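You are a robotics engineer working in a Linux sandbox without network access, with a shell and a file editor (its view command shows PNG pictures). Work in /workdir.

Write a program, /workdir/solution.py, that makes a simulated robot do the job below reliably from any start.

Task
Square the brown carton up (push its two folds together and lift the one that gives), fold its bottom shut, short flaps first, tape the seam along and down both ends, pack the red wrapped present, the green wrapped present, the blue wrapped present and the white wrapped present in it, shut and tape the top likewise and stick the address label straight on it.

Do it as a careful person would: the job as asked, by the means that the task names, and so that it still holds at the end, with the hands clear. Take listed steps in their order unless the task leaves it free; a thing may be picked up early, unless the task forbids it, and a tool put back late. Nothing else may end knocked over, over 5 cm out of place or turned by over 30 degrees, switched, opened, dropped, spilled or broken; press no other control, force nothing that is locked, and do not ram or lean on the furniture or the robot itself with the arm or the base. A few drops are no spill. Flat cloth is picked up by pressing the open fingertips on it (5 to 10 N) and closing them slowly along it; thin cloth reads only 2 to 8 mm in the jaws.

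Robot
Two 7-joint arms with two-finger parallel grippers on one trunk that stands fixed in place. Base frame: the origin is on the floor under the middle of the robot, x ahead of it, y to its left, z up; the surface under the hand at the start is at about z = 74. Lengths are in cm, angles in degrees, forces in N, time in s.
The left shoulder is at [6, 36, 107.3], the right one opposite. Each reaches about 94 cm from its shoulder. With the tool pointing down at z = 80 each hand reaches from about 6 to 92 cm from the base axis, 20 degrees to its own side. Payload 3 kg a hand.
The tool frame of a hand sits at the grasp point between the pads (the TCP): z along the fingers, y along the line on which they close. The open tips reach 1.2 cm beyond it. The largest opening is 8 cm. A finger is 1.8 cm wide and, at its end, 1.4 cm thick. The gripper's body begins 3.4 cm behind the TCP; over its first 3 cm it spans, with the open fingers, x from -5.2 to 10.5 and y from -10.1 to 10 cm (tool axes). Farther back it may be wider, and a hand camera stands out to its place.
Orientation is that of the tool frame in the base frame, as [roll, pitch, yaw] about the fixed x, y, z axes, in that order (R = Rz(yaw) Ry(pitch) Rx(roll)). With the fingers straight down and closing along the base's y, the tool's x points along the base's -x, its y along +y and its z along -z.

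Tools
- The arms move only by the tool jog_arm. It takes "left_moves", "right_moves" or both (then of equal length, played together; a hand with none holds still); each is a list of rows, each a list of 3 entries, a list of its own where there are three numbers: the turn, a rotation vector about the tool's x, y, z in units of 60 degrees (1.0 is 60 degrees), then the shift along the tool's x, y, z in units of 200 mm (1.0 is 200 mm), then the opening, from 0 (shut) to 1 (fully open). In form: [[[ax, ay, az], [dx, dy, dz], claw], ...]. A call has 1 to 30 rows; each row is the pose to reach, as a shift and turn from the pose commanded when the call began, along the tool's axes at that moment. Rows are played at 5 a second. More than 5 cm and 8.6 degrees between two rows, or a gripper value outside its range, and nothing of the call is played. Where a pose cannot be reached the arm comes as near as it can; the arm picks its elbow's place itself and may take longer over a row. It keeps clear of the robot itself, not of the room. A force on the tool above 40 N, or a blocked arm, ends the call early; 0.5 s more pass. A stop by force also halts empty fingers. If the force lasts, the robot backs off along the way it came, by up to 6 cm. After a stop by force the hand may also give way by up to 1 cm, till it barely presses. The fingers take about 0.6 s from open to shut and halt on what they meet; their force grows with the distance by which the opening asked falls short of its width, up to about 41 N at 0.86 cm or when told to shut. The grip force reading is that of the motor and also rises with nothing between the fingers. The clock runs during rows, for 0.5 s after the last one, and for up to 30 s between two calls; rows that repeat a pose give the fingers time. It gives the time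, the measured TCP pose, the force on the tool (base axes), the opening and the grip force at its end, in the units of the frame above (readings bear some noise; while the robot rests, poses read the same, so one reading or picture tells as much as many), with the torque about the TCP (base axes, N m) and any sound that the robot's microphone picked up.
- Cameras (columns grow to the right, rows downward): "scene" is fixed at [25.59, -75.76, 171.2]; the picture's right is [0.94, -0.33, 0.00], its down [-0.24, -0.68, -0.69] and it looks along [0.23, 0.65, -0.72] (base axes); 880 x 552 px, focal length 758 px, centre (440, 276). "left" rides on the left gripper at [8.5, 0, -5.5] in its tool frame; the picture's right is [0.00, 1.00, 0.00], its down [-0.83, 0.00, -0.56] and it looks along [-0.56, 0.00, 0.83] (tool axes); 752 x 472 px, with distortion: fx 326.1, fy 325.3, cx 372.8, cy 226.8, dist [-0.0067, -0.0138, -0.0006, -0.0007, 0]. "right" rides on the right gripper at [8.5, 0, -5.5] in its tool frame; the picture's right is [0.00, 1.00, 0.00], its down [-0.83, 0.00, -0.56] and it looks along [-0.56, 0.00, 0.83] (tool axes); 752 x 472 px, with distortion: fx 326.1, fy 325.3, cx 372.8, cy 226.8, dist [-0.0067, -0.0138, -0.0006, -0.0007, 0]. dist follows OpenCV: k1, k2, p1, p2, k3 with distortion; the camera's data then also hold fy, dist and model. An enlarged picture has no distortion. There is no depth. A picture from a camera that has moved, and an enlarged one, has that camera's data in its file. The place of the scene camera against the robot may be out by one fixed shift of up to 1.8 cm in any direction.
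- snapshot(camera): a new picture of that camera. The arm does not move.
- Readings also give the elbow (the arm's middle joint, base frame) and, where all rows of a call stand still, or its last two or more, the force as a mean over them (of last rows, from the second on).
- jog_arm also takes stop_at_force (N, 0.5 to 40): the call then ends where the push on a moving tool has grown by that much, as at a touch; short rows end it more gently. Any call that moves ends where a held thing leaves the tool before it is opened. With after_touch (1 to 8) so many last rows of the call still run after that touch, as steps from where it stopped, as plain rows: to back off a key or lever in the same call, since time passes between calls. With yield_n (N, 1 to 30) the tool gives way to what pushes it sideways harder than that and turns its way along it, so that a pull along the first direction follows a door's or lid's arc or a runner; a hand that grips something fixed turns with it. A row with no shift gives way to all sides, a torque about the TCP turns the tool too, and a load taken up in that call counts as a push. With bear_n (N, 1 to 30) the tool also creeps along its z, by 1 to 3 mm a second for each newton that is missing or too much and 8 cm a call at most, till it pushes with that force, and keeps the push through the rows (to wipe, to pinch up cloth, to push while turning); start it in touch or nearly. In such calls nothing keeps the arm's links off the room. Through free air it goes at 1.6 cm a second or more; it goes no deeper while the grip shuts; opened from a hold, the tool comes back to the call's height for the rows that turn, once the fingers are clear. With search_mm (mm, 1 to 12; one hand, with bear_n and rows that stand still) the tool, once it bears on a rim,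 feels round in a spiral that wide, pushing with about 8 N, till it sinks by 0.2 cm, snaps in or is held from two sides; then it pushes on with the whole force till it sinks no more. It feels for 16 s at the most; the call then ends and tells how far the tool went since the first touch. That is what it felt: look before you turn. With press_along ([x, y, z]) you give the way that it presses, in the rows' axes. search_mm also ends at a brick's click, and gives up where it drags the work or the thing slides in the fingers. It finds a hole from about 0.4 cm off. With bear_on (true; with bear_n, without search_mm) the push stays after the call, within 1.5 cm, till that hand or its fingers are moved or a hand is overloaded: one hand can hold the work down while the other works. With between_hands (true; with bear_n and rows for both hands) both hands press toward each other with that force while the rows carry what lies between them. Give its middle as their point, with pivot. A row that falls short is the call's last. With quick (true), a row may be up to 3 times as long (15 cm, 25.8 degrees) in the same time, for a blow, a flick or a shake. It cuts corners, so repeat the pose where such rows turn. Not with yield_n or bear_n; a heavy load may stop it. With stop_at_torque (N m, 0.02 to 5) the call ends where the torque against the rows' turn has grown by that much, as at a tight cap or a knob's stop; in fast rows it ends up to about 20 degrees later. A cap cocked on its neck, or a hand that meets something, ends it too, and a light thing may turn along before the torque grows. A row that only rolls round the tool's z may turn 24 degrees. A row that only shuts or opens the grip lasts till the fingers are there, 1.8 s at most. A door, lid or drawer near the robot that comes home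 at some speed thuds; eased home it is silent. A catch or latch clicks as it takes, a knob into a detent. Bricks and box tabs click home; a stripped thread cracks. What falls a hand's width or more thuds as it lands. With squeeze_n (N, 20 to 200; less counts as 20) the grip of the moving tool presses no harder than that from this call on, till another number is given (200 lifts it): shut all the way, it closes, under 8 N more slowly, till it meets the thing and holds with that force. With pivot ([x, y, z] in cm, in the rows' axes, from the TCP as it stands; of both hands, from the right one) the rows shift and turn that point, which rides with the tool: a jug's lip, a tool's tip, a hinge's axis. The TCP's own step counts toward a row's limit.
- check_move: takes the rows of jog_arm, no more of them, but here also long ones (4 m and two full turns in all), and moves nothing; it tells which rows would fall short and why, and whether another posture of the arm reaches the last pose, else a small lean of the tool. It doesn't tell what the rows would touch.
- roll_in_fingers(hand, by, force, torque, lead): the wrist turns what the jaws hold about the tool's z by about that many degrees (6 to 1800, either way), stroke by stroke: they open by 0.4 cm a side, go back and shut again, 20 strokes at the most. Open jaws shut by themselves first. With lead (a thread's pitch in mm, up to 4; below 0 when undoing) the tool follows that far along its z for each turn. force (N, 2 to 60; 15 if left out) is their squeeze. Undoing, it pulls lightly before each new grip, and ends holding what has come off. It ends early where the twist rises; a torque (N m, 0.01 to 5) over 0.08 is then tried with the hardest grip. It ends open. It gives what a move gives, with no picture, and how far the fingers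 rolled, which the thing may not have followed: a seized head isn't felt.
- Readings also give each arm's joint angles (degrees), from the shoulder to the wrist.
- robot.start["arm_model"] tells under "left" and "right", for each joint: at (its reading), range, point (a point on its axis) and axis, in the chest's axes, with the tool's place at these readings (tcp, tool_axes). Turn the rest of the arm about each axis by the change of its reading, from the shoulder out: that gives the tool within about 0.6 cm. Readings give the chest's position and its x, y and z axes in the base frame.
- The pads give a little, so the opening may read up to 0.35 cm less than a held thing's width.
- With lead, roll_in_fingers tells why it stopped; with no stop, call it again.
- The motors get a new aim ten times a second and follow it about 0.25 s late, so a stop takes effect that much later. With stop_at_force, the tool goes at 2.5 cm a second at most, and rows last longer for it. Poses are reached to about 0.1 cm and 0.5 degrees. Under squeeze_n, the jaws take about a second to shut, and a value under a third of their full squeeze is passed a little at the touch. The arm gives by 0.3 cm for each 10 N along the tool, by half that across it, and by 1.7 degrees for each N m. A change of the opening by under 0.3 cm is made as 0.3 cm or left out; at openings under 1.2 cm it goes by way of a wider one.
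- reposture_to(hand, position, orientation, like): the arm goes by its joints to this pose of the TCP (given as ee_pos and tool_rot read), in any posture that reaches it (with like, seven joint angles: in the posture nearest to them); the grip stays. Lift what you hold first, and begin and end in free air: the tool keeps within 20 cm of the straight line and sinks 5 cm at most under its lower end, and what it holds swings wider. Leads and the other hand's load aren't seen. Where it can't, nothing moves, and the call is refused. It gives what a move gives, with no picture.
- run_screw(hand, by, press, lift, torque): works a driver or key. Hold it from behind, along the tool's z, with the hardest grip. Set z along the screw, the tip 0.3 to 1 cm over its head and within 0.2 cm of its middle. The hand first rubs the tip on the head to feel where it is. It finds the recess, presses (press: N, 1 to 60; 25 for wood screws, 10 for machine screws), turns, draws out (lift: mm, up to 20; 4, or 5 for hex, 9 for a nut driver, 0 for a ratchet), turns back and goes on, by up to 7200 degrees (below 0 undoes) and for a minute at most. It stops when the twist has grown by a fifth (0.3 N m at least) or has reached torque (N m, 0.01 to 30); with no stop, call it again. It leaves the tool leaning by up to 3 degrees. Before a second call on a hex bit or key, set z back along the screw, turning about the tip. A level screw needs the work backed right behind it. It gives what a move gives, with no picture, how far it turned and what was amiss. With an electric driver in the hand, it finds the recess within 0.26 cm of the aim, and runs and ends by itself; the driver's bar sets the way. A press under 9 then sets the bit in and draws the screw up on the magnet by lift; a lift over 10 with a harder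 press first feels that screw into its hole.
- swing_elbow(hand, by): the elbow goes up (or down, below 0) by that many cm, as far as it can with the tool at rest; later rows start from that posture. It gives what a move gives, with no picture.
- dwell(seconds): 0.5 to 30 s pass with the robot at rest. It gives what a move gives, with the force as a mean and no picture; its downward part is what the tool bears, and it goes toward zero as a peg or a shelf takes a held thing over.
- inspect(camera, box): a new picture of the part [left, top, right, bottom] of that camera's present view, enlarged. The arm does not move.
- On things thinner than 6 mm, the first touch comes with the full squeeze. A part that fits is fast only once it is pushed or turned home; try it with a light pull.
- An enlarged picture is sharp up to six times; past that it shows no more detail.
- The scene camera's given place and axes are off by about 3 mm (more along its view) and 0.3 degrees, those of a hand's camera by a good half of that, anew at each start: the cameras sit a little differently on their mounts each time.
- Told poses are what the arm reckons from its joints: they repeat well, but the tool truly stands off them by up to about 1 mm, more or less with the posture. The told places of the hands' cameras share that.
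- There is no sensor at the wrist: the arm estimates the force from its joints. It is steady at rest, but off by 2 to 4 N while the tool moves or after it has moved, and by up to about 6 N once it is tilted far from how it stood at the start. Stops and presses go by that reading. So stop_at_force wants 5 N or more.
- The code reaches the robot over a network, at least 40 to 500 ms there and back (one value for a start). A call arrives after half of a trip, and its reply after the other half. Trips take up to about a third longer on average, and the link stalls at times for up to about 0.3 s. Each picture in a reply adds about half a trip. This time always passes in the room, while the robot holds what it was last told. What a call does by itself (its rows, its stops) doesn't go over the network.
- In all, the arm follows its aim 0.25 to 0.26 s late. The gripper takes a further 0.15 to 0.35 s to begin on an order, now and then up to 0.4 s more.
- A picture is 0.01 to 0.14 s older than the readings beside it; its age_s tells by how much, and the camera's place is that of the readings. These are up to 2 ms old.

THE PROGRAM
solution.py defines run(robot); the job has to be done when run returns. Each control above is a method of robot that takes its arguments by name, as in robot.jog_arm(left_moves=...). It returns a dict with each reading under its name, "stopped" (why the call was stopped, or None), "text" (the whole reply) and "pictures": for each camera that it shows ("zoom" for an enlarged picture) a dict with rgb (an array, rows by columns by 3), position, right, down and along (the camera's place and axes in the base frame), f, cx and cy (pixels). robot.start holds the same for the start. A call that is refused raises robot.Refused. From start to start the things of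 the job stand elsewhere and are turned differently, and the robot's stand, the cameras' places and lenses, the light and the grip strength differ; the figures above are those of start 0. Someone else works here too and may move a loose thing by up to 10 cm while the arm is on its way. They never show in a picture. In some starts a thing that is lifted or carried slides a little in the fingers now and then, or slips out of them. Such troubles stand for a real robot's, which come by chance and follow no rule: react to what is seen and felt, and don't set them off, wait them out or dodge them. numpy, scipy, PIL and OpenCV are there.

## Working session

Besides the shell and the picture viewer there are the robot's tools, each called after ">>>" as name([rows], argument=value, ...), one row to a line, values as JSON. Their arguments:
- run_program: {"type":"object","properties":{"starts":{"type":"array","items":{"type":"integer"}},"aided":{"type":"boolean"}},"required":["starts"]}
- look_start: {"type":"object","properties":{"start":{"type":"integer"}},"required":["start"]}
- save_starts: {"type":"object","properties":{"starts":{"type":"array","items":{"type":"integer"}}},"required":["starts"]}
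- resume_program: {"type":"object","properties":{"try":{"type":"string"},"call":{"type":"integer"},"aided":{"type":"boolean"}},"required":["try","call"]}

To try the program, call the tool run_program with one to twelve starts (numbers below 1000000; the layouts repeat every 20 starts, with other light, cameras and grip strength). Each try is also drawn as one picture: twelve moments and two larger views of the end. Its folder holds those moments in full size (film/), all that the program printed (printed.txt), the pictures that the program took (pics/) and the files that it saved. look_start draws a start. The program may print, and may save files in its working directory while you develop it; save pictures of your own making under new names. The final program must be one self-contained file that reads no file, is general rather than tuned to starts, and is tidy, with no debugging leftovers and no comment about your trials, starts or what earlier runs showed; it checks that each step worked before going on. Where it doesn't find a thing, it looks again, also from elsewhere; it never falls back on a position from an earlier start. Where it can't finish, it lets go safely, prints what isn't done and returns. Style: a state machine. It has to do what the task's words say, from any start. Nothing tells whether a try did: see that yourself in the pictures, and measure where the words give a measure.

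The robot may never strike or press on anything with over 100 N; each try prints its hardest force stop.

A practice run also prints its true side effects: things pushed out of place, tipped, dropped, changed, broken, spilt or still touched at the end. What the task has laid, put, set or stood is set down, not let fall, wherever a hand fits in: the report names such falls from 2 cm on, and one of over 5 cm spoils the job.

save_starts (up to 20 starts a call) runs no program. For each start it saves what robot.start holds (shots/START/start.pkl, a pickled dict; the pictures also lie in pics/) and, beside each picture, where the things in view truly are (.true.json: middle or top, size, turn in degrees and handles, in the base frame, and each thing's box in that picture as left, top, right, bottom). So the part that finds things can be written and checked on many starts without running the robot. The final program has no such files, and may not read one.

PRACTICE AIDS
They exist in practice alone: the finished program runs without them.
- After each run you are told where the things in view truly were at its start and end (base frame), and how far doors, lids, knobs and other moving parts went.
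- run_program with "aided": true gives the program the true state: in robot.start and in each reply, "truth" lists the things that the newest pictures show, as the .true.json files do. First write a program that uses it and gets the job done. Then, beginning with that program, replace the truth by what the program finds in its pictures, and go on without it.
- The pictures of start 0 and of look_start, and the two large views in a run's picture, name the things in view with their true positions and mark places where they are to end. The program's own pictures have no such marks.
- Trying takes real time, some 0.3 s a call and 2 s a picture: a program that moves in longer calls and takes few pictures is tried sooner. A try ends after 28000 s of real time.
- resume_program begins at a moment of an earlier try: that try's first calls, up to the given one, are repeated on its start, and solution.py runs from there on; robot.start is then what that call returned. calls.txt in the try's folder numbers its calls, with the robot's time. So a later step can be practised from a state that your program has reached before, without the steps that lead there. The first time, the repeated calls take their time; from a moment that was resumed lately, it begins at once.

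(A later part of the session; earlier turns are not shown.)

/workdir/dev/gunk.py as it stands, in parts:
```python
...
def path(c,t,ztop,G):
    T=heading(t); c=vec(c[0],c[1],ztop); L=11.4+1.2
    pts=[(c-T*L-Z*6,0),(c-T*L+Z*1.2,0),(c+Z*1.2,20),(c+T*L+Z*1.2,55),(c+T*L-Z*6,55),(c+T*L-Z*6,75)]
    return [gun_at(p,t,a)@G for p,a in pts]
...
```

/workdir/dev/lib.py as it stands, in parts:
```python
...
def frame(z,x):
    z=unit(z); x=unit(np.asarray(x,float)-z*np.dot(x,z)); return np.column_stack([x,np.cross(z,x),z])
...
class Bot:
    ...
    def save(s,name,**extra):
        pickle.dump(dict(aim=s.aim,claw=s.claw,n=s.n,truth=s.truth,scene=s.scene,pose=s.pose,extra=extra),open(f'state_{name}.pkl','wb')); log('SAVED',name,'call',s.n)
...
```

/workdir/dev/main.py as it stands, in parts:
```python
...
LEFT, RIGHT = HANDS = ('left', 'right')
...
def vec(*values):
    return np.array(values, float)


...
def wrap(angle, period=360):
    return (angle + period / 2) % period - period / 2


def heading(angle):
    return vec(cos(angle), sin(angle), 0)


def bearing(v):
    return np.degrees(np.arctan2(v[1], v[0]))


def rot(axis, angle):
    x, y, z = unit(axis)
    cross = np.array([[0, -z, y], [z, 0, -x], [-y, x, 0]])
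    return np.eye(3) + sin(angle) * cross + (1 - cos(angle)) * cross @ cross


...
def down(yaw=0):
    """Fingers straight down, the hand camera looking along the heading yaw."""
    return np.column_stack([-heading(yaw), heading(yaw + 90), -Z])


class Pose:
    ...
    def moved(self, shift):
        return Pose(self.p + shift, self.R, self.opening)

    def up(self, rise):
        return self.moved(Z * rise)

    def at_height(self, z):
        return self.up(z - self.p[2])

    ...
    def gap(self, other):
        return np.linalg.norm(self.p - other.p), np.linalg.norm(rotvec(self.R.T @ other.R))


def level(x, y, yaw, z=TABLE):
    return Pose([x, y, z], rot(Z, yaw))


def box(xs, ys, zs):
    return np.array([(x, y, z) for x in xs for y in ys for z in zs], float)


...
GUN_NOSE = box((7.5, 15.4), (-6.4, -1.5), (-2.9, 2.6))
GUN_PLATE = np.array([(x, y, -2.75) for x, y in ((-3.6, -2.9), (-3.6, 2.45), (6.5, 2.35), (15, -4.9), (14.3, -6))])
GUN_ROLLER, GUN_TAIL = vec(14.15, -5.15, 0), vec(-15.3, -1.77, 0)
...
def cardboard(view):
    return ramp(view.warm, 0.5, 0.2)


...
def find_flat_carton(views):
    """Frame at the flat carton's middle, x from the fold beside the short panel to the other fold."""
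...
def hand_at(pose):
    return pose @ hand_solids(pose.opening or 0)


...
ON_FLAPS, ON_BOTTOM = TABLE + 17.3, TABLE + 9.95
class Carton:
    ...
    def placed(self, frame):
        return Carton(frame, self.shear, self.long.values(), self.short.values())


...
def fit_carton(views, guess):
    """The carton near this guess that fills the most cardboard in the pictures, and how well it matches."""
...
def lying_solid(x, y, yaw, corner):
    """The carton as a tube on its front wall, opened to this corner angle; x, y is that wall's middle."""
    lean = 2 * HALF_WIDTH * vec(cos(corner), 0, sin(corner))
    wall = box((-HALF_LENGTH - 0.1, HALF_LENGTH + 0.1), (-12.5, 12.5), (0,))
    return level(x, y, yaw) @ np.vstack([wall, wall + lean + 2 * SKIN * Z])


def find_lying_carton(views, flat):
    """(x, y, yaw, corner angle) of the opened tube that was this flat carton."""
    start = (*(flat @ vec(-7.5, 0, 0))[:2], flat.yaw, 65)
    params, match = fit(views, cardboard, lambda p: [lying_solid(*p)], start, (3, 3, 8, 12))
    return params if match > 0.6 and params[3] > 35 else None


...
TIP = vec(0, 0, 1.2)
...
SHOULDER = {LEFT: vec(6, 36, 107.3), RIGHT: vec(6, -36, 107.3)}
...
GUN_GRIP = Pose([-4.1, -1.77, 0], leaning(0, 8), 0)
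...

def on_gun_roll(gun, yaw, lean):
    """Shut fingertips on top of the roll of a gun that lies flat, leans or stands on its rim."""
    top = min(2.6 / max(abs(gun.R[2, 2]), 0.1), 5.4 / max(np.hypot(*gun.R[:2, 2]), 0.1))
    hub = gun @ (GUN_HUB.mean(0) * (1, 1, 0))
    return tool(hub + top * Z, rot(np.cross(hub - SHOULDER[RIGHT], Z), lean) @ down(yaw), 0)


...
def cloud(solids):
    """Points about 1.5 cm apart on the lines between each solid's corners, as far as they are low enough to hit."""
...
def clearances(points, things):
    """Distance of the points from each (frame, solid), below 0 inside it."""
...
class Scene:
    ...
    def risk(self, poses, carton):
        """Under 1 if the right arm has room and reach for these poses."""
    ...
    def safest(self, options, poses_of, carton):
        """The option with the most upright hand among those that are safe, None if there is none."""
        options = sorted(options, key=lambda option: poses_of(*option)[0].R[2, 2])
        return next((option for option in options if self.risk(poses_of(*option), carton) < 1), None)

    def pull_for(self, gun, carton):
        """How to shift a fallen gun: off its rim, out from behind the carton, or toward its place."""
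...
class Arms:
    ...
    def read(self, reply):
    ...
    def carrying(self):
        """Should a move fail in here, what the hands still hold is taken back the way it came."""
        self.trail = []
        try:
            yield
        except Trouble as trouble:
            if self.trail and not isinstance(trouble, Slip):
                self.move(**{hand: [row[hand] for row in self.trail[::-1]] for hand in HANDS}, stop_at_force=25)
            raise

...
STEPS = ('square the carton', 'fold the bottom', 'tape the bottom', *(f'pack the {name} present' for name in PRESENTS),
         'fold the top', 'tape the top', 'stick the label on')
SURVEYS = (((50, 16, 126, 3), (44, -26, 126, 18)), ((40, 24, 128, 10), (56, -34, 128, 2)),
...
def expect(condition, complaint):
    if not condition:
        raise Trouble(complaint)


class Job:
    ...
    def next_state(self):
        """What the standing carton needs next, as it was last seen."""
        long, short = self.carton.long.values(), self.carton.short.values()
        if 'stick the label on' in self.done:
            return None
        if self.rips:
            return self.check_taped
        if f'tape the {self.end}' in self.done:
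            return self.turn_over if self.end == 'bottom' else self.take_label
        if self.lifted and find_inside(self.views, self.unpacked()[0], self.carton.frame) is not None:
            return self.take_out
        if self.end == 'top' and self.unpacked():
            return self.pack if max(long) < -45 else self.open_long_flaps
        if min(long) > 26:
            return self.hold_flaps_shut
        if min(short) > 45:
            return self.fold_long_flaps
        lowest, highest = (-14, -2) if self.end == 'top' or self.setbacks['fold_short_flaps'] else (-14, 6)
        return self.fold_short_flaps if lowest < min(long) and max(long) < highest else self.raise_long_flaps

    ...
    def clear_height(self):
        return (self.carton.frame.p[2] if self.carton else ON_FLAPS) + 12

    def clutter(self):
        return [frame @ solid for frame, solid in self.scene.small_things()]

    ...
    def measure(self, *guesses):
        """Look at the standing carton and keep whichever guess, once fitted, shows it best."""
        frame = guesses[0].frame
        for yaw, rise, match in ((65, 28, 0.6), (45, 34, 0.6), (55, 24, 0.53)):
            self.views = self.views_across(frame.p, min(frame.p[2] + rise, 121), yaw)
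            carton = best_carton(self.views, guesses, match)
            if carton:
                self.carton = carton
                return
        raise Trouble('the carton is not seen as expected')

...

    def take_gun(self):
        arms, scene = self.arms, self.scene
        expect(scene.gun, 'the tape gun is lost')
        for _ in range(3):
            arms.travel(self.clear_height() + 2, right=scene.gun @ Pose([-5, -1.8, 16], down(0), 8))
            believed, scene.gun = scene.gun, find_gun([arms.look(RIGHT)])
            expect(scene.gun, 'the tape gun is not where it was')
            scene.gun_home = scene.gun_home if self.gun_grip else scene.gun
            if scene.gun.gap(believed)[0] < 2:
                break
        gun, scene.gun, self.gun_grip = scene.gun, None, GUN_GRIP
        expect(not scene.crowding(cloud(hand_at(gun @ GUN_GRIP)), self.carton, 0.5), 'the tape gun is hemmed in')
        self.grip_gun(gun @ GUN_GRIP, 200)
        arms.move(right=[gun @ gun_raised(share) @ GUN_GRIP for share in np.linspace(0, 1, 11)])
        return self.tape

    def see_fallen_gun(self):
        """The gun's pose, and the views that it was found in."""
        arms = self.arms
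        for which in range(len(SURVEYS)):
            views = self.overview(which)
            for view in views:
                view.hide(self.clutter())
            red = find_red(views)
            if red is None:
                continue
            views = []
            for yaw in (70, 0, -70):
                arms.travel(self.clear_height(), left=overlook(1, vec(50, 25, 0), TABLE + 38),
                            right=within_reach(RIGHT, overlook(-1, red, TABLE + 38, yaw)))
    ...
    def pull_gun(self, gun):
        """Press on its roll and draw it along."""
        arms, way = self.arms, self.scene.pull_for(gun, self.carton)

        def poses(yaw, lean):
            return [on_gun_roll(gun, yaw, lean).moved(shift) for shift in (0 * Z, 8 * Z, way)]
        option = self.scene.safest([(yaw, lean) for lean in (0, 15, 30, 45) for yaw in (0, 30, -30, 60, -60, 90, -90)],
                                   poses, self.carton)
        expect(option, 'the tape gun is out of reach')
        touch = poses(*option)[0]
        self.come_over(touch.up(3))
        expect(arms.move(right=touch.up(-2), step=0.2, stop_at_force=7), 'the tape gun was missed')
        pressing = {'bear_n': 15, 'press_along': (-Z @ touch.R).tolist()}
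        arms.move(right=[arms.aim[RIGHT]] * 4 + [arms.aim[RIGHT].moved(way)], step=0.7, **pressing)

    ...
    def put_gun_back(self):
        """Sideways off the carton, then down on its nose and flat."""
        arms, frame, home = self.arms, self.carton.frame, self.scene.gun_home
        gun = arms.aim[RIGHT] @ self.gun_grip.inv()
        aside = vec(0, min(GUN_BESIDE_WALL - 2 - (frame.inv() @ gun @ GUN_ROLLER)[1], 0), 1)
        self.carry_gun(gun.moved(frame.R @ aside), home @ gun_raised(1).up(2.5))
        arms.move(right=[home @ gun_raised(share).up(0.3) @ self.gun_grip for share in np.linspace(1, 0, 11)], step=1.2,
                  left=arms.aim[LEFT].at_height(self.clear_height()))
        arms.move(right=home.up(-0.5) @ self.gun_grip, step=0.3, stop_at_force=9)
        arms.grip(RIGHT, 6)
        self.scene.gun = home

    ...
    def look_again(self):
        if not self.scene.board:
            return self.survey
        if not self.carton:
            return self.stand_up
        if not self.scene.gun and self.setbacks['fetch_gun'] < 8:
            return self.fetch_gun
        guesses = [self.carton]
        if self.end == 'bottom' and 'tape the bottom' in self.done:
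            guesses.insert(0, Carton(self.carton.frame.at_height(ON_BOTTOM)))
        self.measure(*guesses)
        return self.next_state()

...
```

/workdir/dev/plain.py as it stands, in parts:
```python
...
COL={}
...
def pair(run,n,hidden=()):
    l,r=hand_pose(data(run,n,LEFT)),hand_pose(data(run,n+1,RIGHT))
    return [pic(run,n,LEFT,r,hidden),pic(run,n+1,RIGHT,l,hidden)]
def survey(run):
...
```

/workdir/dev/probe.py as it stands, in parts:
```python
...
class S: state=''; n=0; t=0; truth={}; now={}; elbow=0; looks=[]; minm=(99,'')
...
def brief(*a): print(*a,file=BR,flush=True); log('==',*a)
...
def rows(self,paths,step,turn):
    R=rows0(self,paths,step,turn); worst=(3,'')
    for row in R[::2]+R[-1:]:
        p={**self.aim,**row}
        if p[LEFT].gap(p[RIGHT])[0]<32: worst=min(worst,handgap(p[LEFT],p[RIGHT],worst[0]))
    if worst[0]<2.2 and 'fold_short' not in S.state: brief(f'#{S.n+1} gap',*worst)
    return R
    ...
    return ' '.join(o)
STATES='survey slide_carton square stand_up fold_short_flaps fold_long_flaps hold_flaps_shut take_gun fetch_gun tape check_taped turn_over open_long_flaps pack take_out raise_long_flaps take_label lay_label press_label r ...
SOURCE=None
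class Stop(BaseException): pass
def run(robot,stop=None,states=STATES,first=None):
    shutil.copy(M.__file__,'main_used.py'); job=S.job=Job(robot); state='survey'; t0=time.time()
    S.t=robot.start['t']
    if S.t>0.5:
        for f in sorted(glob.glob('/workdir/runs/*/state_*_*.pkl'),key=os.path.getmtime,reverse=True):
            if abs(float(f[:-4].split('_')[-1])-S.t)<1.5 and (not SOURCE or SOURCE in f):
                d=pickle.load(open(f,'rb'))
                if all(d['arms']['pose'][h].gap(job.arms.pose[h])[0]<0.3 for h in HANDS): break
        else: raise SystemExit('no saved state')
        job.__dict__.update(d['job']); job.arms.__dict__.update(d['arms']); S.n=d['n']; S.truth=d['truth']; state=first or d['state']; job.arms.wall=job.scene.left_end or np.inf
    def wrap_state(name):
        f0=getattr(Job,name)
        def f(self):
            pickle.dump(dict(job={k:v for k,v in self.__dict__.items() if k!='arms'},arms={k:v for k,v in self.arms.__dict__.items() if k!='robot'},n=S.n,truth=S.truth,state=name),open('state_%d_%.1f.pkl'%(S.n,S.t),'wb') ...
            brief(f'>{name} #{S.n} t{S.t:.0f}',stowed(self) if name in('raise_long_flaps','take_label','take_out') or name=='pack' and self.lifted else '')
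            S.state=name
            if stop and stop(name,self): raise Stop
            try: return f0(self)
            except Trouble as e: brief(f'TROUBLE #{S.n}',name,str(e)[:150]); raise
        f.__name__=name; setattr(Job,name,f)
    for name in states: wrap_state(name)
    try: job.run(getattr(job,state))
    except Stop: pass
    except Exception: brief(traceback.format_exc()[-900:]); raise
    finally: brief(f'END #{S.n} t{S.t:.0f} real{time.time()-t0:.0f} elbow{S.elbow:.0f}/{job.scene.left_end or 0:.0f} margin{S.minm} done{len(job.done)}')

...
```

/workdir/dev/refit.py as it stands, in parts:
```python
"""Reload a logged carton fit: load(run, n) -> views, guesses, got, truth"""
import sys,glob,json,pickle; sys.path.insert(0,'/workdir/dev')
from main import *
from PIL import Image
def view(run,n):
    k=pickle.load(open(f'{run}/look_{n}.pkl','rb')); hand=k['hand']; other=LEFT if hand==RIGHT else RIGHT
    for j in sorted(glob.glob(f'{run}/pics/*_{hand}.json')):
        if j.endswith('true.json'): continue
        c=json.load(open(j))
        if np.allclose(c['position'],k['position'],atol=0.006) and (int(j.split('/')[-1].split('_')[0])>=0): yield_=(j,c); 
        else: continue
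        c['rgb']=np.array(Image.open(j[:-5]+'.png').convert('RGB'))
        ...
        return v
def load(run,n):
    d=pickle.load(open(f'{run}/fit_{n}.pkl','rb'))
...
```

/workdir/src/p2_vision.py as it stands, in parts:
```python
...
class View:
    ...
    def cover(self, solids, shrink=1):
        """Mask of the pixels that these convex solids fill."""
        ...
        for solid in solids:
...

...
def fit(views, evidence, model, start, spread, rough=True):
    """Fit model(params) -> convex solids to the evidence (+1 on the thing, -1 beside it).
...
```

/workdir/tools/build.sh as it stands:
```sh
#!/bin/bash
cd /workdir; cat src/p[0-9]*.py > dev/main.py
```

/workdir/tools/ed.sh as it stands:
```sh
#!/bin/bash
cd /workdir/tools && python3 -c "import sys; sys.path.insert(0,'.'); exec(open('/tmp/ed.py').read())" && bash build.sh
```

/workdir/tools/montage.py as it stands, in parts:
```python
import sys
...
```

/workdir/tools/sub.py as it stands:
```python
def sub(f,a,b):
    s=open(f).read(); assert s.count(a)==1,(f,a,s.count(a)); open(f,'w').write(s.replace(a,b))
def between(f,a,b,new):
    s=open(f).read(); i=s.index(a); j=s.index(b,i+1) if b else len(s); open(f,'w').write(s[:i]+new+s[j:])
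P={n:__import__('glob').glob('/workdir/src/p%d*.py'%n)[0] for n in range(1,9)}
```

```bash
cd /workdir; grep -n "def at_height" -B6 -A8 src/p1*.py; grep -n "max(.*p\[2\], 0)" src/*.py; python3 tools/montage.py view/m.png 4 470 runs/081_start311/pics/0{41_left,47_left,48_right,65_left,66_right,70_left,71_right,85_left,86_right}.png runs/081_start311/pics/10{2_left,3_right}.png runs/081_start311/film/03_85s.png
```

```text
83-    def moved(self, shift):
84-        return Pose(self.p + shift, self.R, self.opening)
85-
86-    def up(self, rise):
87-        return self.moved(Z * rise)
88-
89:    def at_height(self, z):
90-        return self.up(z - self.p[2])
91-
92-    def toward(self, other, share):
93-        turn = Rotation.from_rotvec(np.radians(share * rotvec(self.R.T @ other.R)))
94-        opening = self.opening
95-        if opening is not None and other.opening is not None:
96-            opening += share * (other.opening - opening)
97-        return Pose(self.p + share * (other.p - self.p), self.R @ turn.as_matrix(), opening)
src/p7_arms.py:88:        rows = self.rows({hand: [self.aim[hand].up(max(above - self.aim[hand].p[2], 0)),
src/p7_arms.py:89:                                 goal.up(max(above - goal.p[2], 0)), goal] for hand, goal in goals.items()}, 3.5, 8)
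src/p7_arms.py:119:            self.move(**{hand: self.aim[hand].up(max(height - self.aim[hand].p[2], 0))}, step=1.5)
```

View /workdir/view/m.png

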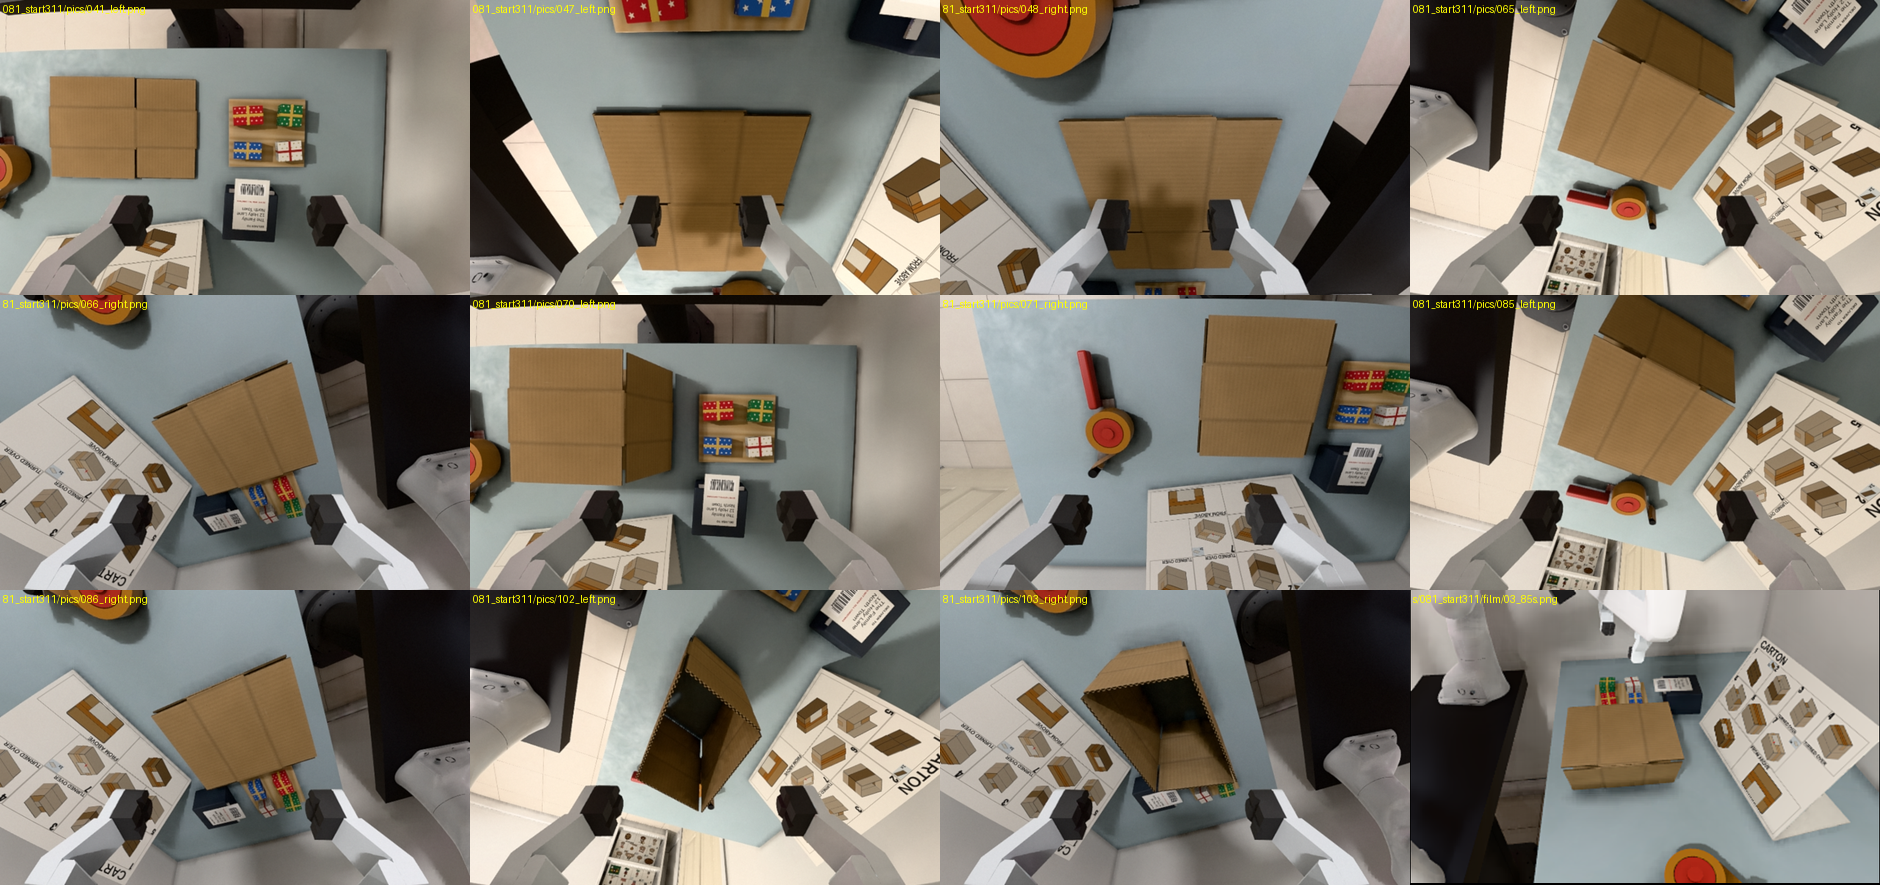

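```bash
cd /workdir; cat > /tmp/t.py <<'EOF'
import sys,time; sys.path.insert(0,'/workdir/dev')
from plain import *
np.set_printoptions(precision=1,suppress=True,linewidth=200)
def lying(views, flat):
    start = (*(flat @ vec(-7.5, 0, 0))[:2], flat.yaw, 65)
    return fit(views, cardboard, lambda p: [lying_solid(*p)], start, (3, 3, 8, 12))
run='/workdir/runs/081_start311'; job=survey(run)
flat=find_flat_carton(pair(run,41)); print(flat.p,flat.yaw)
for n in (65,85):
    views=pair(run,n,job.clutter()); print(lying(views,flat),[v.warm[v.seen].mean() for v in views],COL)
    out=[]
    for v in views:
        im=np.dstack([(cardboard(v)*v.seen*100+128)]*3).astype(np.uint8); m=v.cover([lying_solid(*lying(views,flat)[0])]).astype(np.uint8)
        cv2.drawContours(im,cv2.findContours(m,cv2.RETR_LIST,cv2.CHAIN_APPROX_NONE)[0],-1,(255,0,0),1); out.append(im)
    Image.fromarray(np.hstack(out)).save('/workdir/view/l%d.png'%n)
for n in (47,):
    views=pair(run,n,job.clutter()); print('flat:',lying(views,flat))
print('flat:',lying(pair(run,41,job.clutter()),flat))
EOF
python3 /tmp/t.py
```

```text
[ 49.5 -11.6  74. ] -91.30341262515911
(array([ 48.5,  -2.5, -91.3,  62.5]), np.float64(0.594059405940594)) [np.float32(0.34415206), np.float32(0.26618525)] {('/workdir/runs/081_start311', 'left'): (np.float32(-0.024970055), np.float32(0.038187027)), ('/workdir/runs/081_start311', 'right'): (np.float32(-0.10828781), np.float32(0.027080536))}
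(array([ 48.5,  -2.5, -91.3,  62.3]), np.float64(0.6046511627906976)) [np.float32(0.34572548), np.float32(0.26528856)] {('/workdir/runs/081_start311', 'left'): (np.float32(-0.024970055), np.float32(0.038187027)), ('/workdir/runs/081_start311', 'right'): (np.float32(-0.10828781), np.float32(0.027080536))}
flat: (array([ 46.6,  -4.3, -91.4,  59.5]), np.float64(0.20212765957446807))
flat: (array([ 49.6,  -4.2, -91.3,  -1.7]), np.float64(0.9270516717325228))
```

View /workdir/view/l65.png

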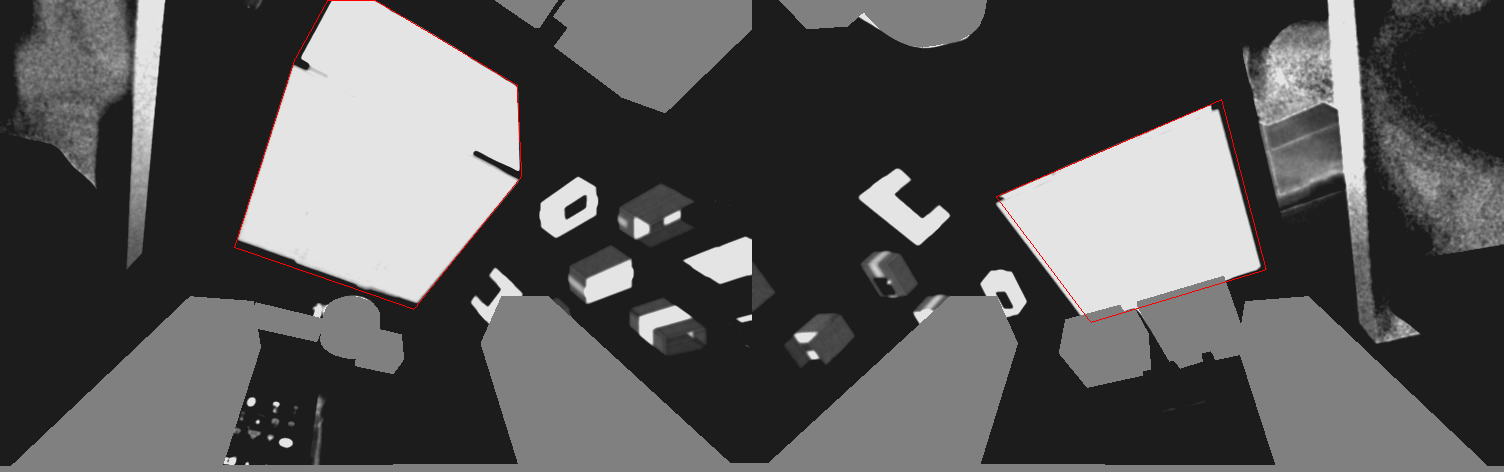

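```bash
cd /workdir; grep -h " carton \[" runs/07*/brief.txt runs/080*/brief.txt | python3 -c "
import sys,re,numpy as np
R=[]
for l in sys.stdin:
    m=re.search(r' m(\d\.\d+) \| err \[([^\]]*)\] (\S+)',l)
    if m: e=[float(x) for x in m.group(2).split(',')]; R.append((float(m.group(1)),np.hypot(e[0],e[1]),abs(float(m.group(3)))))
R=np.array(R); print(len(R))
for lo in np.arange(0.2,1,0.05):
    s=R[(R[:,0]>=lo)&(R[:,0]<lo+0.05)]
    if len(s): print('%.2f'%lo,len(s),'bad',int(((s[:,1]>1.2)|(s[:,2]>5)).sum()),'maxerr',s[:,1].max().round(1))
"; grep " carton \[" runs/07*/brief.txt runs/080*/brief.txt | grep -E " m0\.[0-5]" | cut -c1-200 | head -30
```

```text
624
0.55 2 bad 0 maxerr 0.2
0.60 11 bad 0 maxerr 0.4
0.65 10 bad 0 maxerr 0.6
0.70 23 bad 0 maxerr 0.5
0.75 71 bad 0 maxerr 0.7
0.80 188 bad 0 maxerr 0.7
0.85 177 bad 0 maxerr 0.7
0.90 80 bad 0 maxerr 0.6
0.95 56 bad 0 maxerr 0.6
runs/080_start266/brief.txt: #121 carton [50.8,-13.5,22.4] z91 sh4 L[50,56] S[87,85] m0.59 | err [0.0,-0.2,0.0] 0.4 th88 [50,50,89,89]
runs/080_start266/brief.txt: #345 carton [51.8,-21.3,17.8] z84 sh-1 L[40,48] S[85,84] m0.59 | err [0.1,-0.2,0.0] 0.8 th87 [39,40,88,88]
```

```bash
cd /workdir; cat > /tmp/t.py <<'EOF'
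import sys; sys.path.insert(0,'/workdir/dev')
from plain import *
import refit, random
np.set_printoptions(precision=2,suppress=True,linewidth=200)
fits=sorted(glob.glob('/workdir/runs/080*/fit_*.pkl')); random.seed(1); random.shuffle(fits); R={}
for f in fits[:45]:
    run=f.rsplit('/',1)[0]; n=int(f.split('_')[-1][:-4])
    views,guesses,got,T=refit.load(run,n)
    if any(v is None for v in views) or len(views)<2: continue
    fr=got.frame
    for name,g in dict(z=got.placed(fr.at_height(ON_FLAPS+ON_BOTTOM-fr.p[2])),yaw=got.placed(fr@level(0,0,90,0)),yaw45=got.placed(fr@level(0,0,45,0)),shift=got.placed(fr.moved(vec(7,7,0))),far=got.placed(fr.moved(vec(0,-18,0)))).items():
        c,m=fit_carton(views,g); gap=c.frame.gap(fr)
        ok=gap[0]<1 and abs(wrap(c.frame.yaw-fr.yaw,180))<4
        R.setdefault((name,bool(ok)),[]).append(m)
for k,v in sorted(R.items()): print(k,len(v),np.sort(v)[[0,len(v)//2]],np.sort(v)[-4:])
EOF
python3 /tmp/t.py
```

```text
('far', True) 31 [0.74 0.84] [0.88 0.89 0.9  0.9 ]
('shift', True) 31 [0.74 0.84] [0.89 0.89 0.9  0.91]
('yaw', False) 22 [0.19 0.29] [0.37 0.37 0.41 0.54]
('yaw', True) 9 [0.74 0.86] [0.87 0.88 0.89 0.95]
('yaw45', False) 9 [0.17 0.19] [0.19 0.2  0.28 0.51]
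('yaw45', True) 22 [0.74 0.86] [0.88 0.89 0.9  0.9 ]
('z', False) 31 [0.17 0.5 ] [0.68 0.68 0.69 0.72]
```

```bash
cd /workdir; cat > /tmp/ed.py <<'EOF'
from sub import *
sub(P[1],'''    def toward(self, other, share):''','''    def at_least(self, z):
        return self.at_height(max(z, self.p[2]))

    def toward(self, other, share):''')
sub(P[7],'''        rows = self.rows({hand: [self.aim[hand].up(max(above - self.aim[hand].p[2], 0)),
                                 goal.up(max(above - goal.p[2], 0)), goal] for hand, goal in goals.items()}, 3.5, 8)
''','''        rows = self.rows({hand: [self.aim[hand].at_least(above), goal.at_least(above), goal]
                          for hand, goal in goals.items()}, 3.5, 8)
''')
sub(P[7],'self.aim[hand].up(max(height - self.aim[hand].p[2], 0))','self.aim[hand].at_least(height)')
sub(P[4],'return params if match > 0.6 and','return params if match > 0.45 and')
sub(P[8],'(55, 24, 0.53)','(55, 24, 0.5)')
sub(P[5],'''def on_gun_roll(gun, yaw, lean):
    """Shut fingertips on top of the roll of a gun that lies flat, leans or stands on its rim."""''',
'''def on_gun_roll(gun, yaw, lean, swing):
    """Shut fingertips on top of the roll of a gun that lies flat, leans or stands on its rim.

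    The hand leans toward its shoulder, or in a direction swung so far from that."""''')
sub(P[5],'rot(np.cross(hub - SHOULDER[RIGHT], Z), lean) @ down(yaw), 0)','rot(heading(bearing(hub - SHOULDER[RIGHT]) + swing - 90), lean) @ down(yaw), 0)')
between(P[8],'        def poses(yaw, lean):','        expect(option,','''        def poses(*option):
            return [on_gun_roll(gun, *option).moved(shift) for shift in (0 * Z, 8 * Z, way)]
        options = [(yaw, lean, swing) for lean in (0, 15, 30, 45) for swing in ((0, 45, 90, -45) if lean else (0,))
                   for yaw in (0, 30, -30, 60, -60, 90, -90)]
        option = self.scene.safest(options, poses, self.carton)
''')
sub(P[8],"""'fold the top', 'tape the top', 'stick the label on')""","""'fold the top', 'tape the top', 'put the tape gun back', 'stick the label on')""")
sub(P[8],"return self.turn_over if self.end == 'bottom' else self.take_label","return self.turn_over if self.end == 'bottom' else self.tidy_gun")
sub(P[8],'''    def take_gun(self):
        arms, scene''','''    def lift_gun(self):
        arms, scene''')
sub(P[8],'''for share in np.linspace(0, 1, 11)])
        return self.tape
''','''for share in np.linspace(0, 1, 11)])

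    def take_gun(self):
        self.lift_gun()
        return self.tape

    def tidy_gun(self):
        """After a fall the gun may lie beside its place."""
        if self.scene.gun:
            shift, turn = self.scene.gun.gap(self.scene.gun_home)
            if shift > 3 or turn > 15:
                self.lift_gun()
                self.put_gun_back()
            self.done.add('put the tape gun back')
        return self.take_label
''')
sub(P[8],'left=arms.aim[LEFT].at_height(self.clear_height()))','left=arms.aim[LEFT].at_least(self.clear_height()))')
sub(P[8],'''        if not self.scene.gun and self.setbacks['fetch_gun'] < 8:
''','''        all_taped = self.end == 'top' and (self.rips or 'tape the top' in self.done)
        if not self.scene.gun and not (all_taped and self.setbacks['fetch_gun'] > 7):
''')
sub(P[8],'''            except Trouble as trouble:
                state = self.look_again''','''            except Exception as trouble:
                state = self.look_again''')
EOF
tools/ed.sh; sed -i 's/take_gun fetch_gun/take_gun tidy_gun fetch_gun/' dev/probe.py
python3 - <<'EOF'
s=open('/workdir/dev/probe.py').read()
s=s.replace("""str(e)[:150]); raise
""","""str(e)[:150]); raise
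            except Exception: brief('EXCEPTION',traceback.format_exc()[-900:]); raise
""")
s=s.replace("def run(robot,stop=None,states=STATES,first=None):","def run(robot,stop=None,states=STATES,first=None,prepare=None):").replace("    if S.t>0.5:\n","    if prepare: state=first; prepare(job); job.arms.wall=job.scene.left_end\n    elif S.t>0.5:\n")
open('/workdir/dev/probe.py','w').write(s)
EOF
cat > /tmp/t.py <<'EOF'
import sys,time; sys.path.insert(0,'/workdir/dev')
from plain import *
np.set_printoptions(precision=1,suppress=True,linewidth=200)
scene,flat,carton,gun=pickle.load(open('/workdir/dev/case311.pkl','rb')); way=scene.pull_for(gun,carton)
def poses(*option): return [on_gun_roll(gun, *option).moved(shift) for shift in (0 * Z, 8 * Z, way)]
t=time.time()
for lean in (15,30,45):
    for swing in (0,45,90,-45): print(lean,swing,np.array([scene.risk(poses(yaw,lean,swing),carton) for yaw in (0, 30, -30, 60, -60, 90, -90)]))
print(time.time()-t)
EOF
python3 /tmp/t.py
```

```text
15 0 [10.9 16.7 15.1 23.1  6.4 14.  11.5]
15 45 [ 5.9  7.3  6.5 12.7  0.5  6.9  5.4]
15 90 [3.7 3.3 2.9 4.2 0.  5.  5. ]
15 -45 [22.9 30.3 16.5 31.7 16.5 17.2 17.9]
30 0 [13.9 29.7 25.3 40.2 16.2 14.3 13. ]
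30 45 [ 1.2  3.8  5.9 11.2  0.2  4.1  3.2]
30 90 [0.  0.  0.  0.2 0.  0.  0.6]
30 -45 [47.1 68.7 45.5 58.2 43.  29.  31.2]
45 0 [14.7 51.3 39.4 49.9 32.9 19.  12.8]
45 45 [ 0.5  3.7  6.2 11.7  0.6  2.5  2.3]
45 90 [0.  0.  0.  0.  0.  0.  4.1]
45 -45 [68.  78.9 87.2 71.2 72.7 33.4 61.5]
3.555281162261963
```

```bash
cd /workdir; cat > /tmp/ed.py <<'EOF'
from sub import *
between(P[8],'        options = [(yaw, lean, swing) for lean','        option = self.scene.safest(options','''        options = [(yaw, lean, swing) for lean in (0, 15, 30, 45) for swing in ((0, 45, 90, -45) if lean else (0,))
                   for yaw in (0, 30, -30, 60, -60, 90, -90)
                   if clearances(cloud(hand_at(on_gun_roll(gun, yaw, lean, swing))), [(gun, GUN_NOSE)]) > 1]
''')
EOF
tools/ed.sh; cat > solution.py <<'EOF'
import sys,pickle; sys.path.insert(0,'/workdir/dev')
import probe
from main import *
def prepare(job):
    job.scene,job.flat,job.carton,gun=pickle.load(open('/workdir/dev/case311.pkl','rb'))
    job.place=job.carton.frame; job.gun_grip=GUN_GRIP; job.rips=2; job.done={'square the carton','fold the bottom'}
    import plain; plain.survey('/workdir/runs/081_start311'); job.arms.table_colour={h:plain.COL['/workdir/runs/081_start311',h] for h in HANDS}
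def run(robot):
    probe.run(robot,stop=lambda name,job: name=='open_long_flaps',first='look_again',prepare=prepare)
EOF
```

```text
(no output)
```

>>> resume_program(try="081_start311", call=185, aided=true)

```text
start 311: the program ran to its end; ended at 575 s after 220 calls; force stops 0; side effects: none; picture: runs/082_start311/film.png
truly, at the start (base frame, cm): brown carton middle [57.1, -8.1, 74.2], turned -91.0 degrees; wrapped present middle [46.5, 19.7, 76.5], turned 93.0 degrees; brown carton inside top [52.7, -8.0, 81.8], turned -91.0 degrees; wrapped present middle [46.6, 29.7, 76.7], turned 86.0 degrees; wrapped present middle [54.9, 19.6, 76.2], turned 88.0 degrees; wrapped present middle [55.0, 29.6, 76.4], turned 95.0 degrees; address label middle [66.6, 20.1, 81.5], turned -94.0 degrees; brown carton back wall middle [56.9, -23.1, 75.1], turned to 178.0 degrees (shut 90.0, open 0.0); brown carton back bottom flap middle [48.0, -22.9, 75.1], turned to 0.0 degrees (shut 90.0, open 0.0); brown carton front bottom flap middle [48.3, -7.9, 74.2], turned to 0.0 degrees (shut 90.0, open 0.0); brown carton left wall middle [57.2, -4.6, 74.8], turned to 2.0 degrees (shut 90.0, open 0.0); brown carton left bottom flap middle [48.7, -4.4, 74.8], turned to 0.0 degrees (shut 90.0, open 0.0); brown carton right wall middle [56.8, -26.6, 74.4], turned to 2.0 degrees (shut 90.0, open 0.0); brown carton right bottom flap middle [48.3, -26.4, 74.4], turned to -0.0 degrees (shut 90.0, open 0.0); brown carton back top flap middle [65.8, -23.2, 75.1], turned to 0.0 degrees (shut 90.0, open 0.0); brown carton front top flap middle [66.0, -8.3, 74.2], turned to 0.0 degrees (shut 90.0, open 0.0)
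truly, at the end (base frame, cm): brown carton middle [48.5, -5.2, 86.6], turned -156.0 degrees; wrapped present middle [46.5, 19.7, 76.5], turned 93.0 degrees; brown carton inside top [51.5, -12.2, 91.1], turned -156.0 degrees; wrapped present middle [46.6, 29.7, 76.7], turned 86.0 degrees; wrapped present middle [54.9, 19.6, 76.2], turned 88.0 degrees; wrapped present middle [55.0, 29.6, 76.4], turned 95.0 degrees; address label middle [66.6, 20.1, 81.5], turned -94.0 degrees; brown carton left bottom flap middle [57.9, -9.2, 91.3], turned to 90.0 degrees (shut 90.0, open 0.0); brown carton left wall middle [61.5, -7.8, 86.6], turned to 87.5 degrees (shut 90.0, open 0.0); brown carton front bottom flap middle [50.0, -8.7, 91.7], turned to 90.3 degrees (shut 90.0, open 0.0); brown carton back bottom flap middle [52.5, -16.0, 91.7], turned to 90.2 degrees (shut 90.0, open 0.0); brown carton right bottom flap middle [44.6, -15.4, 91.3], turned to 90.0 degrees (shut 90.0, open 0.0); brown carton back wall middle [54.0, -19.5, 86.6], turned to 92.5 degrees (shut 90.0, open 0.0); brown carton left top flap middle [61.5, -7.8, 78.2], turned to -0.9 degrees (shut 90.0, open 0.0); carton leaflet middle [85.3, -11.2, 87.3], turned -83.0 degrees; red tape gun middle [62.2, -19.7, 78.9], turned -150.0 degrees
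truly, parts that move: brown carton back wall turns from 90 (shut) to 0 (open) degrees: 178 at the start, 45 to 178 on the way, 92.5 at the end; brown carton back bottom flap turns from 90 (shut) to 0 (open) degrees: 0 at the start, -14.7 to 90.3 on the way, 90.2 at the end; brown carton front bottom flap turns from 90 (shut) to 0 (open) degrees: 0 at the start, -4.1 to 90.3 on the way, 90.3 at the end; brown carton left wall turns from 90 (shut) to 0 (open) degrees: 2 at the start, 2 to 135 on the way, 87.5 at the end; brown carton left bottom flap turns from 90 (shut) to 0 (open) degrees: 0 at the start, 0 to 121.9 on the way, 90 at the end; brown carton right wall turns from 90 (shut) to 0 (open) degrees: 2 at the start, 2 to 135 on the way, 87.5 at the end; brown carton right bottom flap turns from 90 (shut) to 0 (open) degrees: -0 at the start, -0 to 118.6 on the way, 90 at the end; brown carton back top flap turns from 90 (shut) to 0 (open) degrees: 0 at the start, -1.9 to 1 on the way, 0.9 at the end
fetch_gun: the tape gun is out of reach
fetch_gun: the tape gun is out of reach
fetch_gun: the tape gun is out of reach
fetch_gun: the tape gun is out of reach
fetch_gun: the tape gun is out of reach
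fetch_gun: the tape gun is out of reach
fetch_gun: the tape gun is out of reach
fetch_gun: the tape gun is out of reach
fetch_gun: the tape gun is out of reach
Not done: tape the bottom, pack the red present, pack the green present, pack the blue present, pack the white present, fold the top, tape the top, put the tape gun back, stick the label on
```

```bash
cd /workdir; head -12 runs/082_start311/brief.txt | cut -c1-220; cat > /tmp/t.py <<'EOF'
import sys,time; sys.path.insert(0,'/workdir/dev')
from plain import *
np.set_printoptions(precision=1,suppress=True,linewidth=200)
scene,flat,carton,gun=pickle.load(open('/workdir/dev/case311.pkl','rb')); way=scene.pull_for(gun,carton)
def poses(*option): return [on_gun_roll(gun, *option).moved(shift) for shift in (0 * Z, 8 * Z, way)]
print(gun@GUN_ROLLER,poses(0,0,0)[0]@TIP, (gun@GUN_NOSE).max(0))
for lean in (15,30,45):
    for swing in (45,90,135): print(lean,swing,np.array([scene.risk(poses(yaw,lean,swing),carton) for yaw in (0, 30, -30, 60, -60, 90, -90)]),np.array([clearances(cloud(hand_at(on_gun_roll(gun, yaw, lean, swing))), [(gun, GUN_NOSE)])[0] for yaw in (0, 30, -30, 60, -60, 90, -90)]))
EOF
python3 /tmp/t.py
```

```text
 #0 find_gun  [55.5,-43.0,4.4] 
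 #0 find_label  [66.6,20.0,-4.0] 
 #0 find_flat_carton  [57.0,-15.7,-91.1] 
 #0 find_present red [46.4,19.7,93.0] 
 #0 find_present green [46.4,29.7,86.0] 
 #0 find_present blue [54.8,19.6,87.0] 
 #0 find_present white [54.8,29.6,95.0] 
>look_again #0 t325 
>fetch_gun #0 t325 
 #21 fallen [62.0,-19.8,79.0] x[-0.82,-0.43,0.38] z[0.51,-0.85,0.12] true ([62.2, -19.7, 78.9], -150.0, 90) [7, 14, 21] 2s
TROUBLE #21 fetch_gun the tape gun is out of reach
>look_again #21 t345 
[ 52.  -23.4  90.1] [ 58.8 -21.5  85.7] [ 59.1 -17.9  92.2]
15 45 [ 5.9  7.3  6.5 12.7  0.5  6.9  5.4] [-0.  -0.  -0.4 -0.5 -1.1 -1.3 -1.3]
15 90 [3.7 3.3 2.9 4.2 0.  5.  5. ] [ 0.4  0.2 -0.9  0.1 -1.  -1.1 -1.1]
15 135 [6.2 5.1 4.2 3.4 0.  2.7 0.6] [ 0.2 -0.1 -0.8  0.   0.1 -0.5 -0.5]
30 45 [ 1.2  3.8  5.9 11.2  0.2  4.1  3.2] [-0.8 -0.8 -0.3 -1.  -1.1 -1.  -1. ]
30 90 [0.  0.  0.  0.2 0.  0.  0.6] [ 0.5  0.  -0.1 -0.4 -0.3 -0.9 -0.9]
30 135 [4.5 1.6 0.4 0.6 0.  0.  1.6] [ 0.2  0.4 -0.1 -0.1 -0.  -0.1 -0.1]
45 45 [ 0.5  3.7  6.2 11.7  0.6  2.5  2.3] [-1.  -0.7 -0.9 -1.7 -1.3 -1.8 -1.8]
45 90 [0.  0.  0.  0.  0.  0.  4.1] [ 0.6 -0.6  0.1 -1.   0.  -0.8 -0.8]
45 135 [0.8 0.2 0.  0.  0.  0.  7.3] [ 0.2  0.4 -0.1 -0.1 -0.  -0.1 -0.1]
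```

```bash
cd /workdir; cat > /tmp/ed.py <<'EOF'
from sub import *
sub(P[8],'[(gun, GUN_NOSE)]) > 1]','[(gun, GUN_TIP)]) > 0.5]')
sub(P[3],'GUN_PLATE = ','GUN_TIP = box((12.5, 15.4), (-6.4, -2.5), (-2.9, 2.6))\nGUN_PLATE = ')
EOF
tools/ed.sh; sed -i 's/gun, GUN_NOSE)/gun, GUN_TIP)/' /tmp/t.py; python3 /tmp/t.py
```

```text
[ 52.  -23.4  90.1] [ 58.8 -21.5  85.7] [ 59.1 -17.9  92.2]
15 45 [ 5.9  7.3  6.5 12.7  0.5  6.9  5.4] [ 0.9  1.1  0.4 -0.1 -0.5 -1.3 -1.1]
15 90 [3.7 3.3 2.9 4.2 0.  5.  5. ] [ 0.9  0.8  1.6  1.5 -1.  -1.1 -1.1]
15 135 [6.2 5.1 4.2 3.4 0.  2.7 0.6] [1.7 1.5 1.6 1.8 0.9 0.4 0.1]
30 45 [ 1.2  3.8  5.9 11.2  0.2  4.1  3.2] [ 0.7  1.1  0.5 -0.8 -0.6 -0.9 -0.9]
30 90 [0.  0.  0.  0.2 0.  0.  0.6] [ 1.   1.4  2.3  1.  -0.2 -0.9 -0.5]
30 135 [4.5 1.6 0.4 0.6 0.  0.  1.6] [2.5 2.2 3.7 2.9 0.9 1.2 0.9]
45 45 [ 0.5  3.7  6.2 11.7  0.6  2.5  2.3] [ 0.9  0.3  0.6 -0.9  0.3 -0.8 -0.6]
45 90 [0.  0.  0.  0.  0.  0.  4.1] [ 1.2  1.8  1.8  0.6  0.5 -0.  -0.3]
45 135 [0.8 0.2 0.  0.  0.  0.  7.3] [3.9 3.9 3.9 4.2 2.3 2.2 2.2]
```

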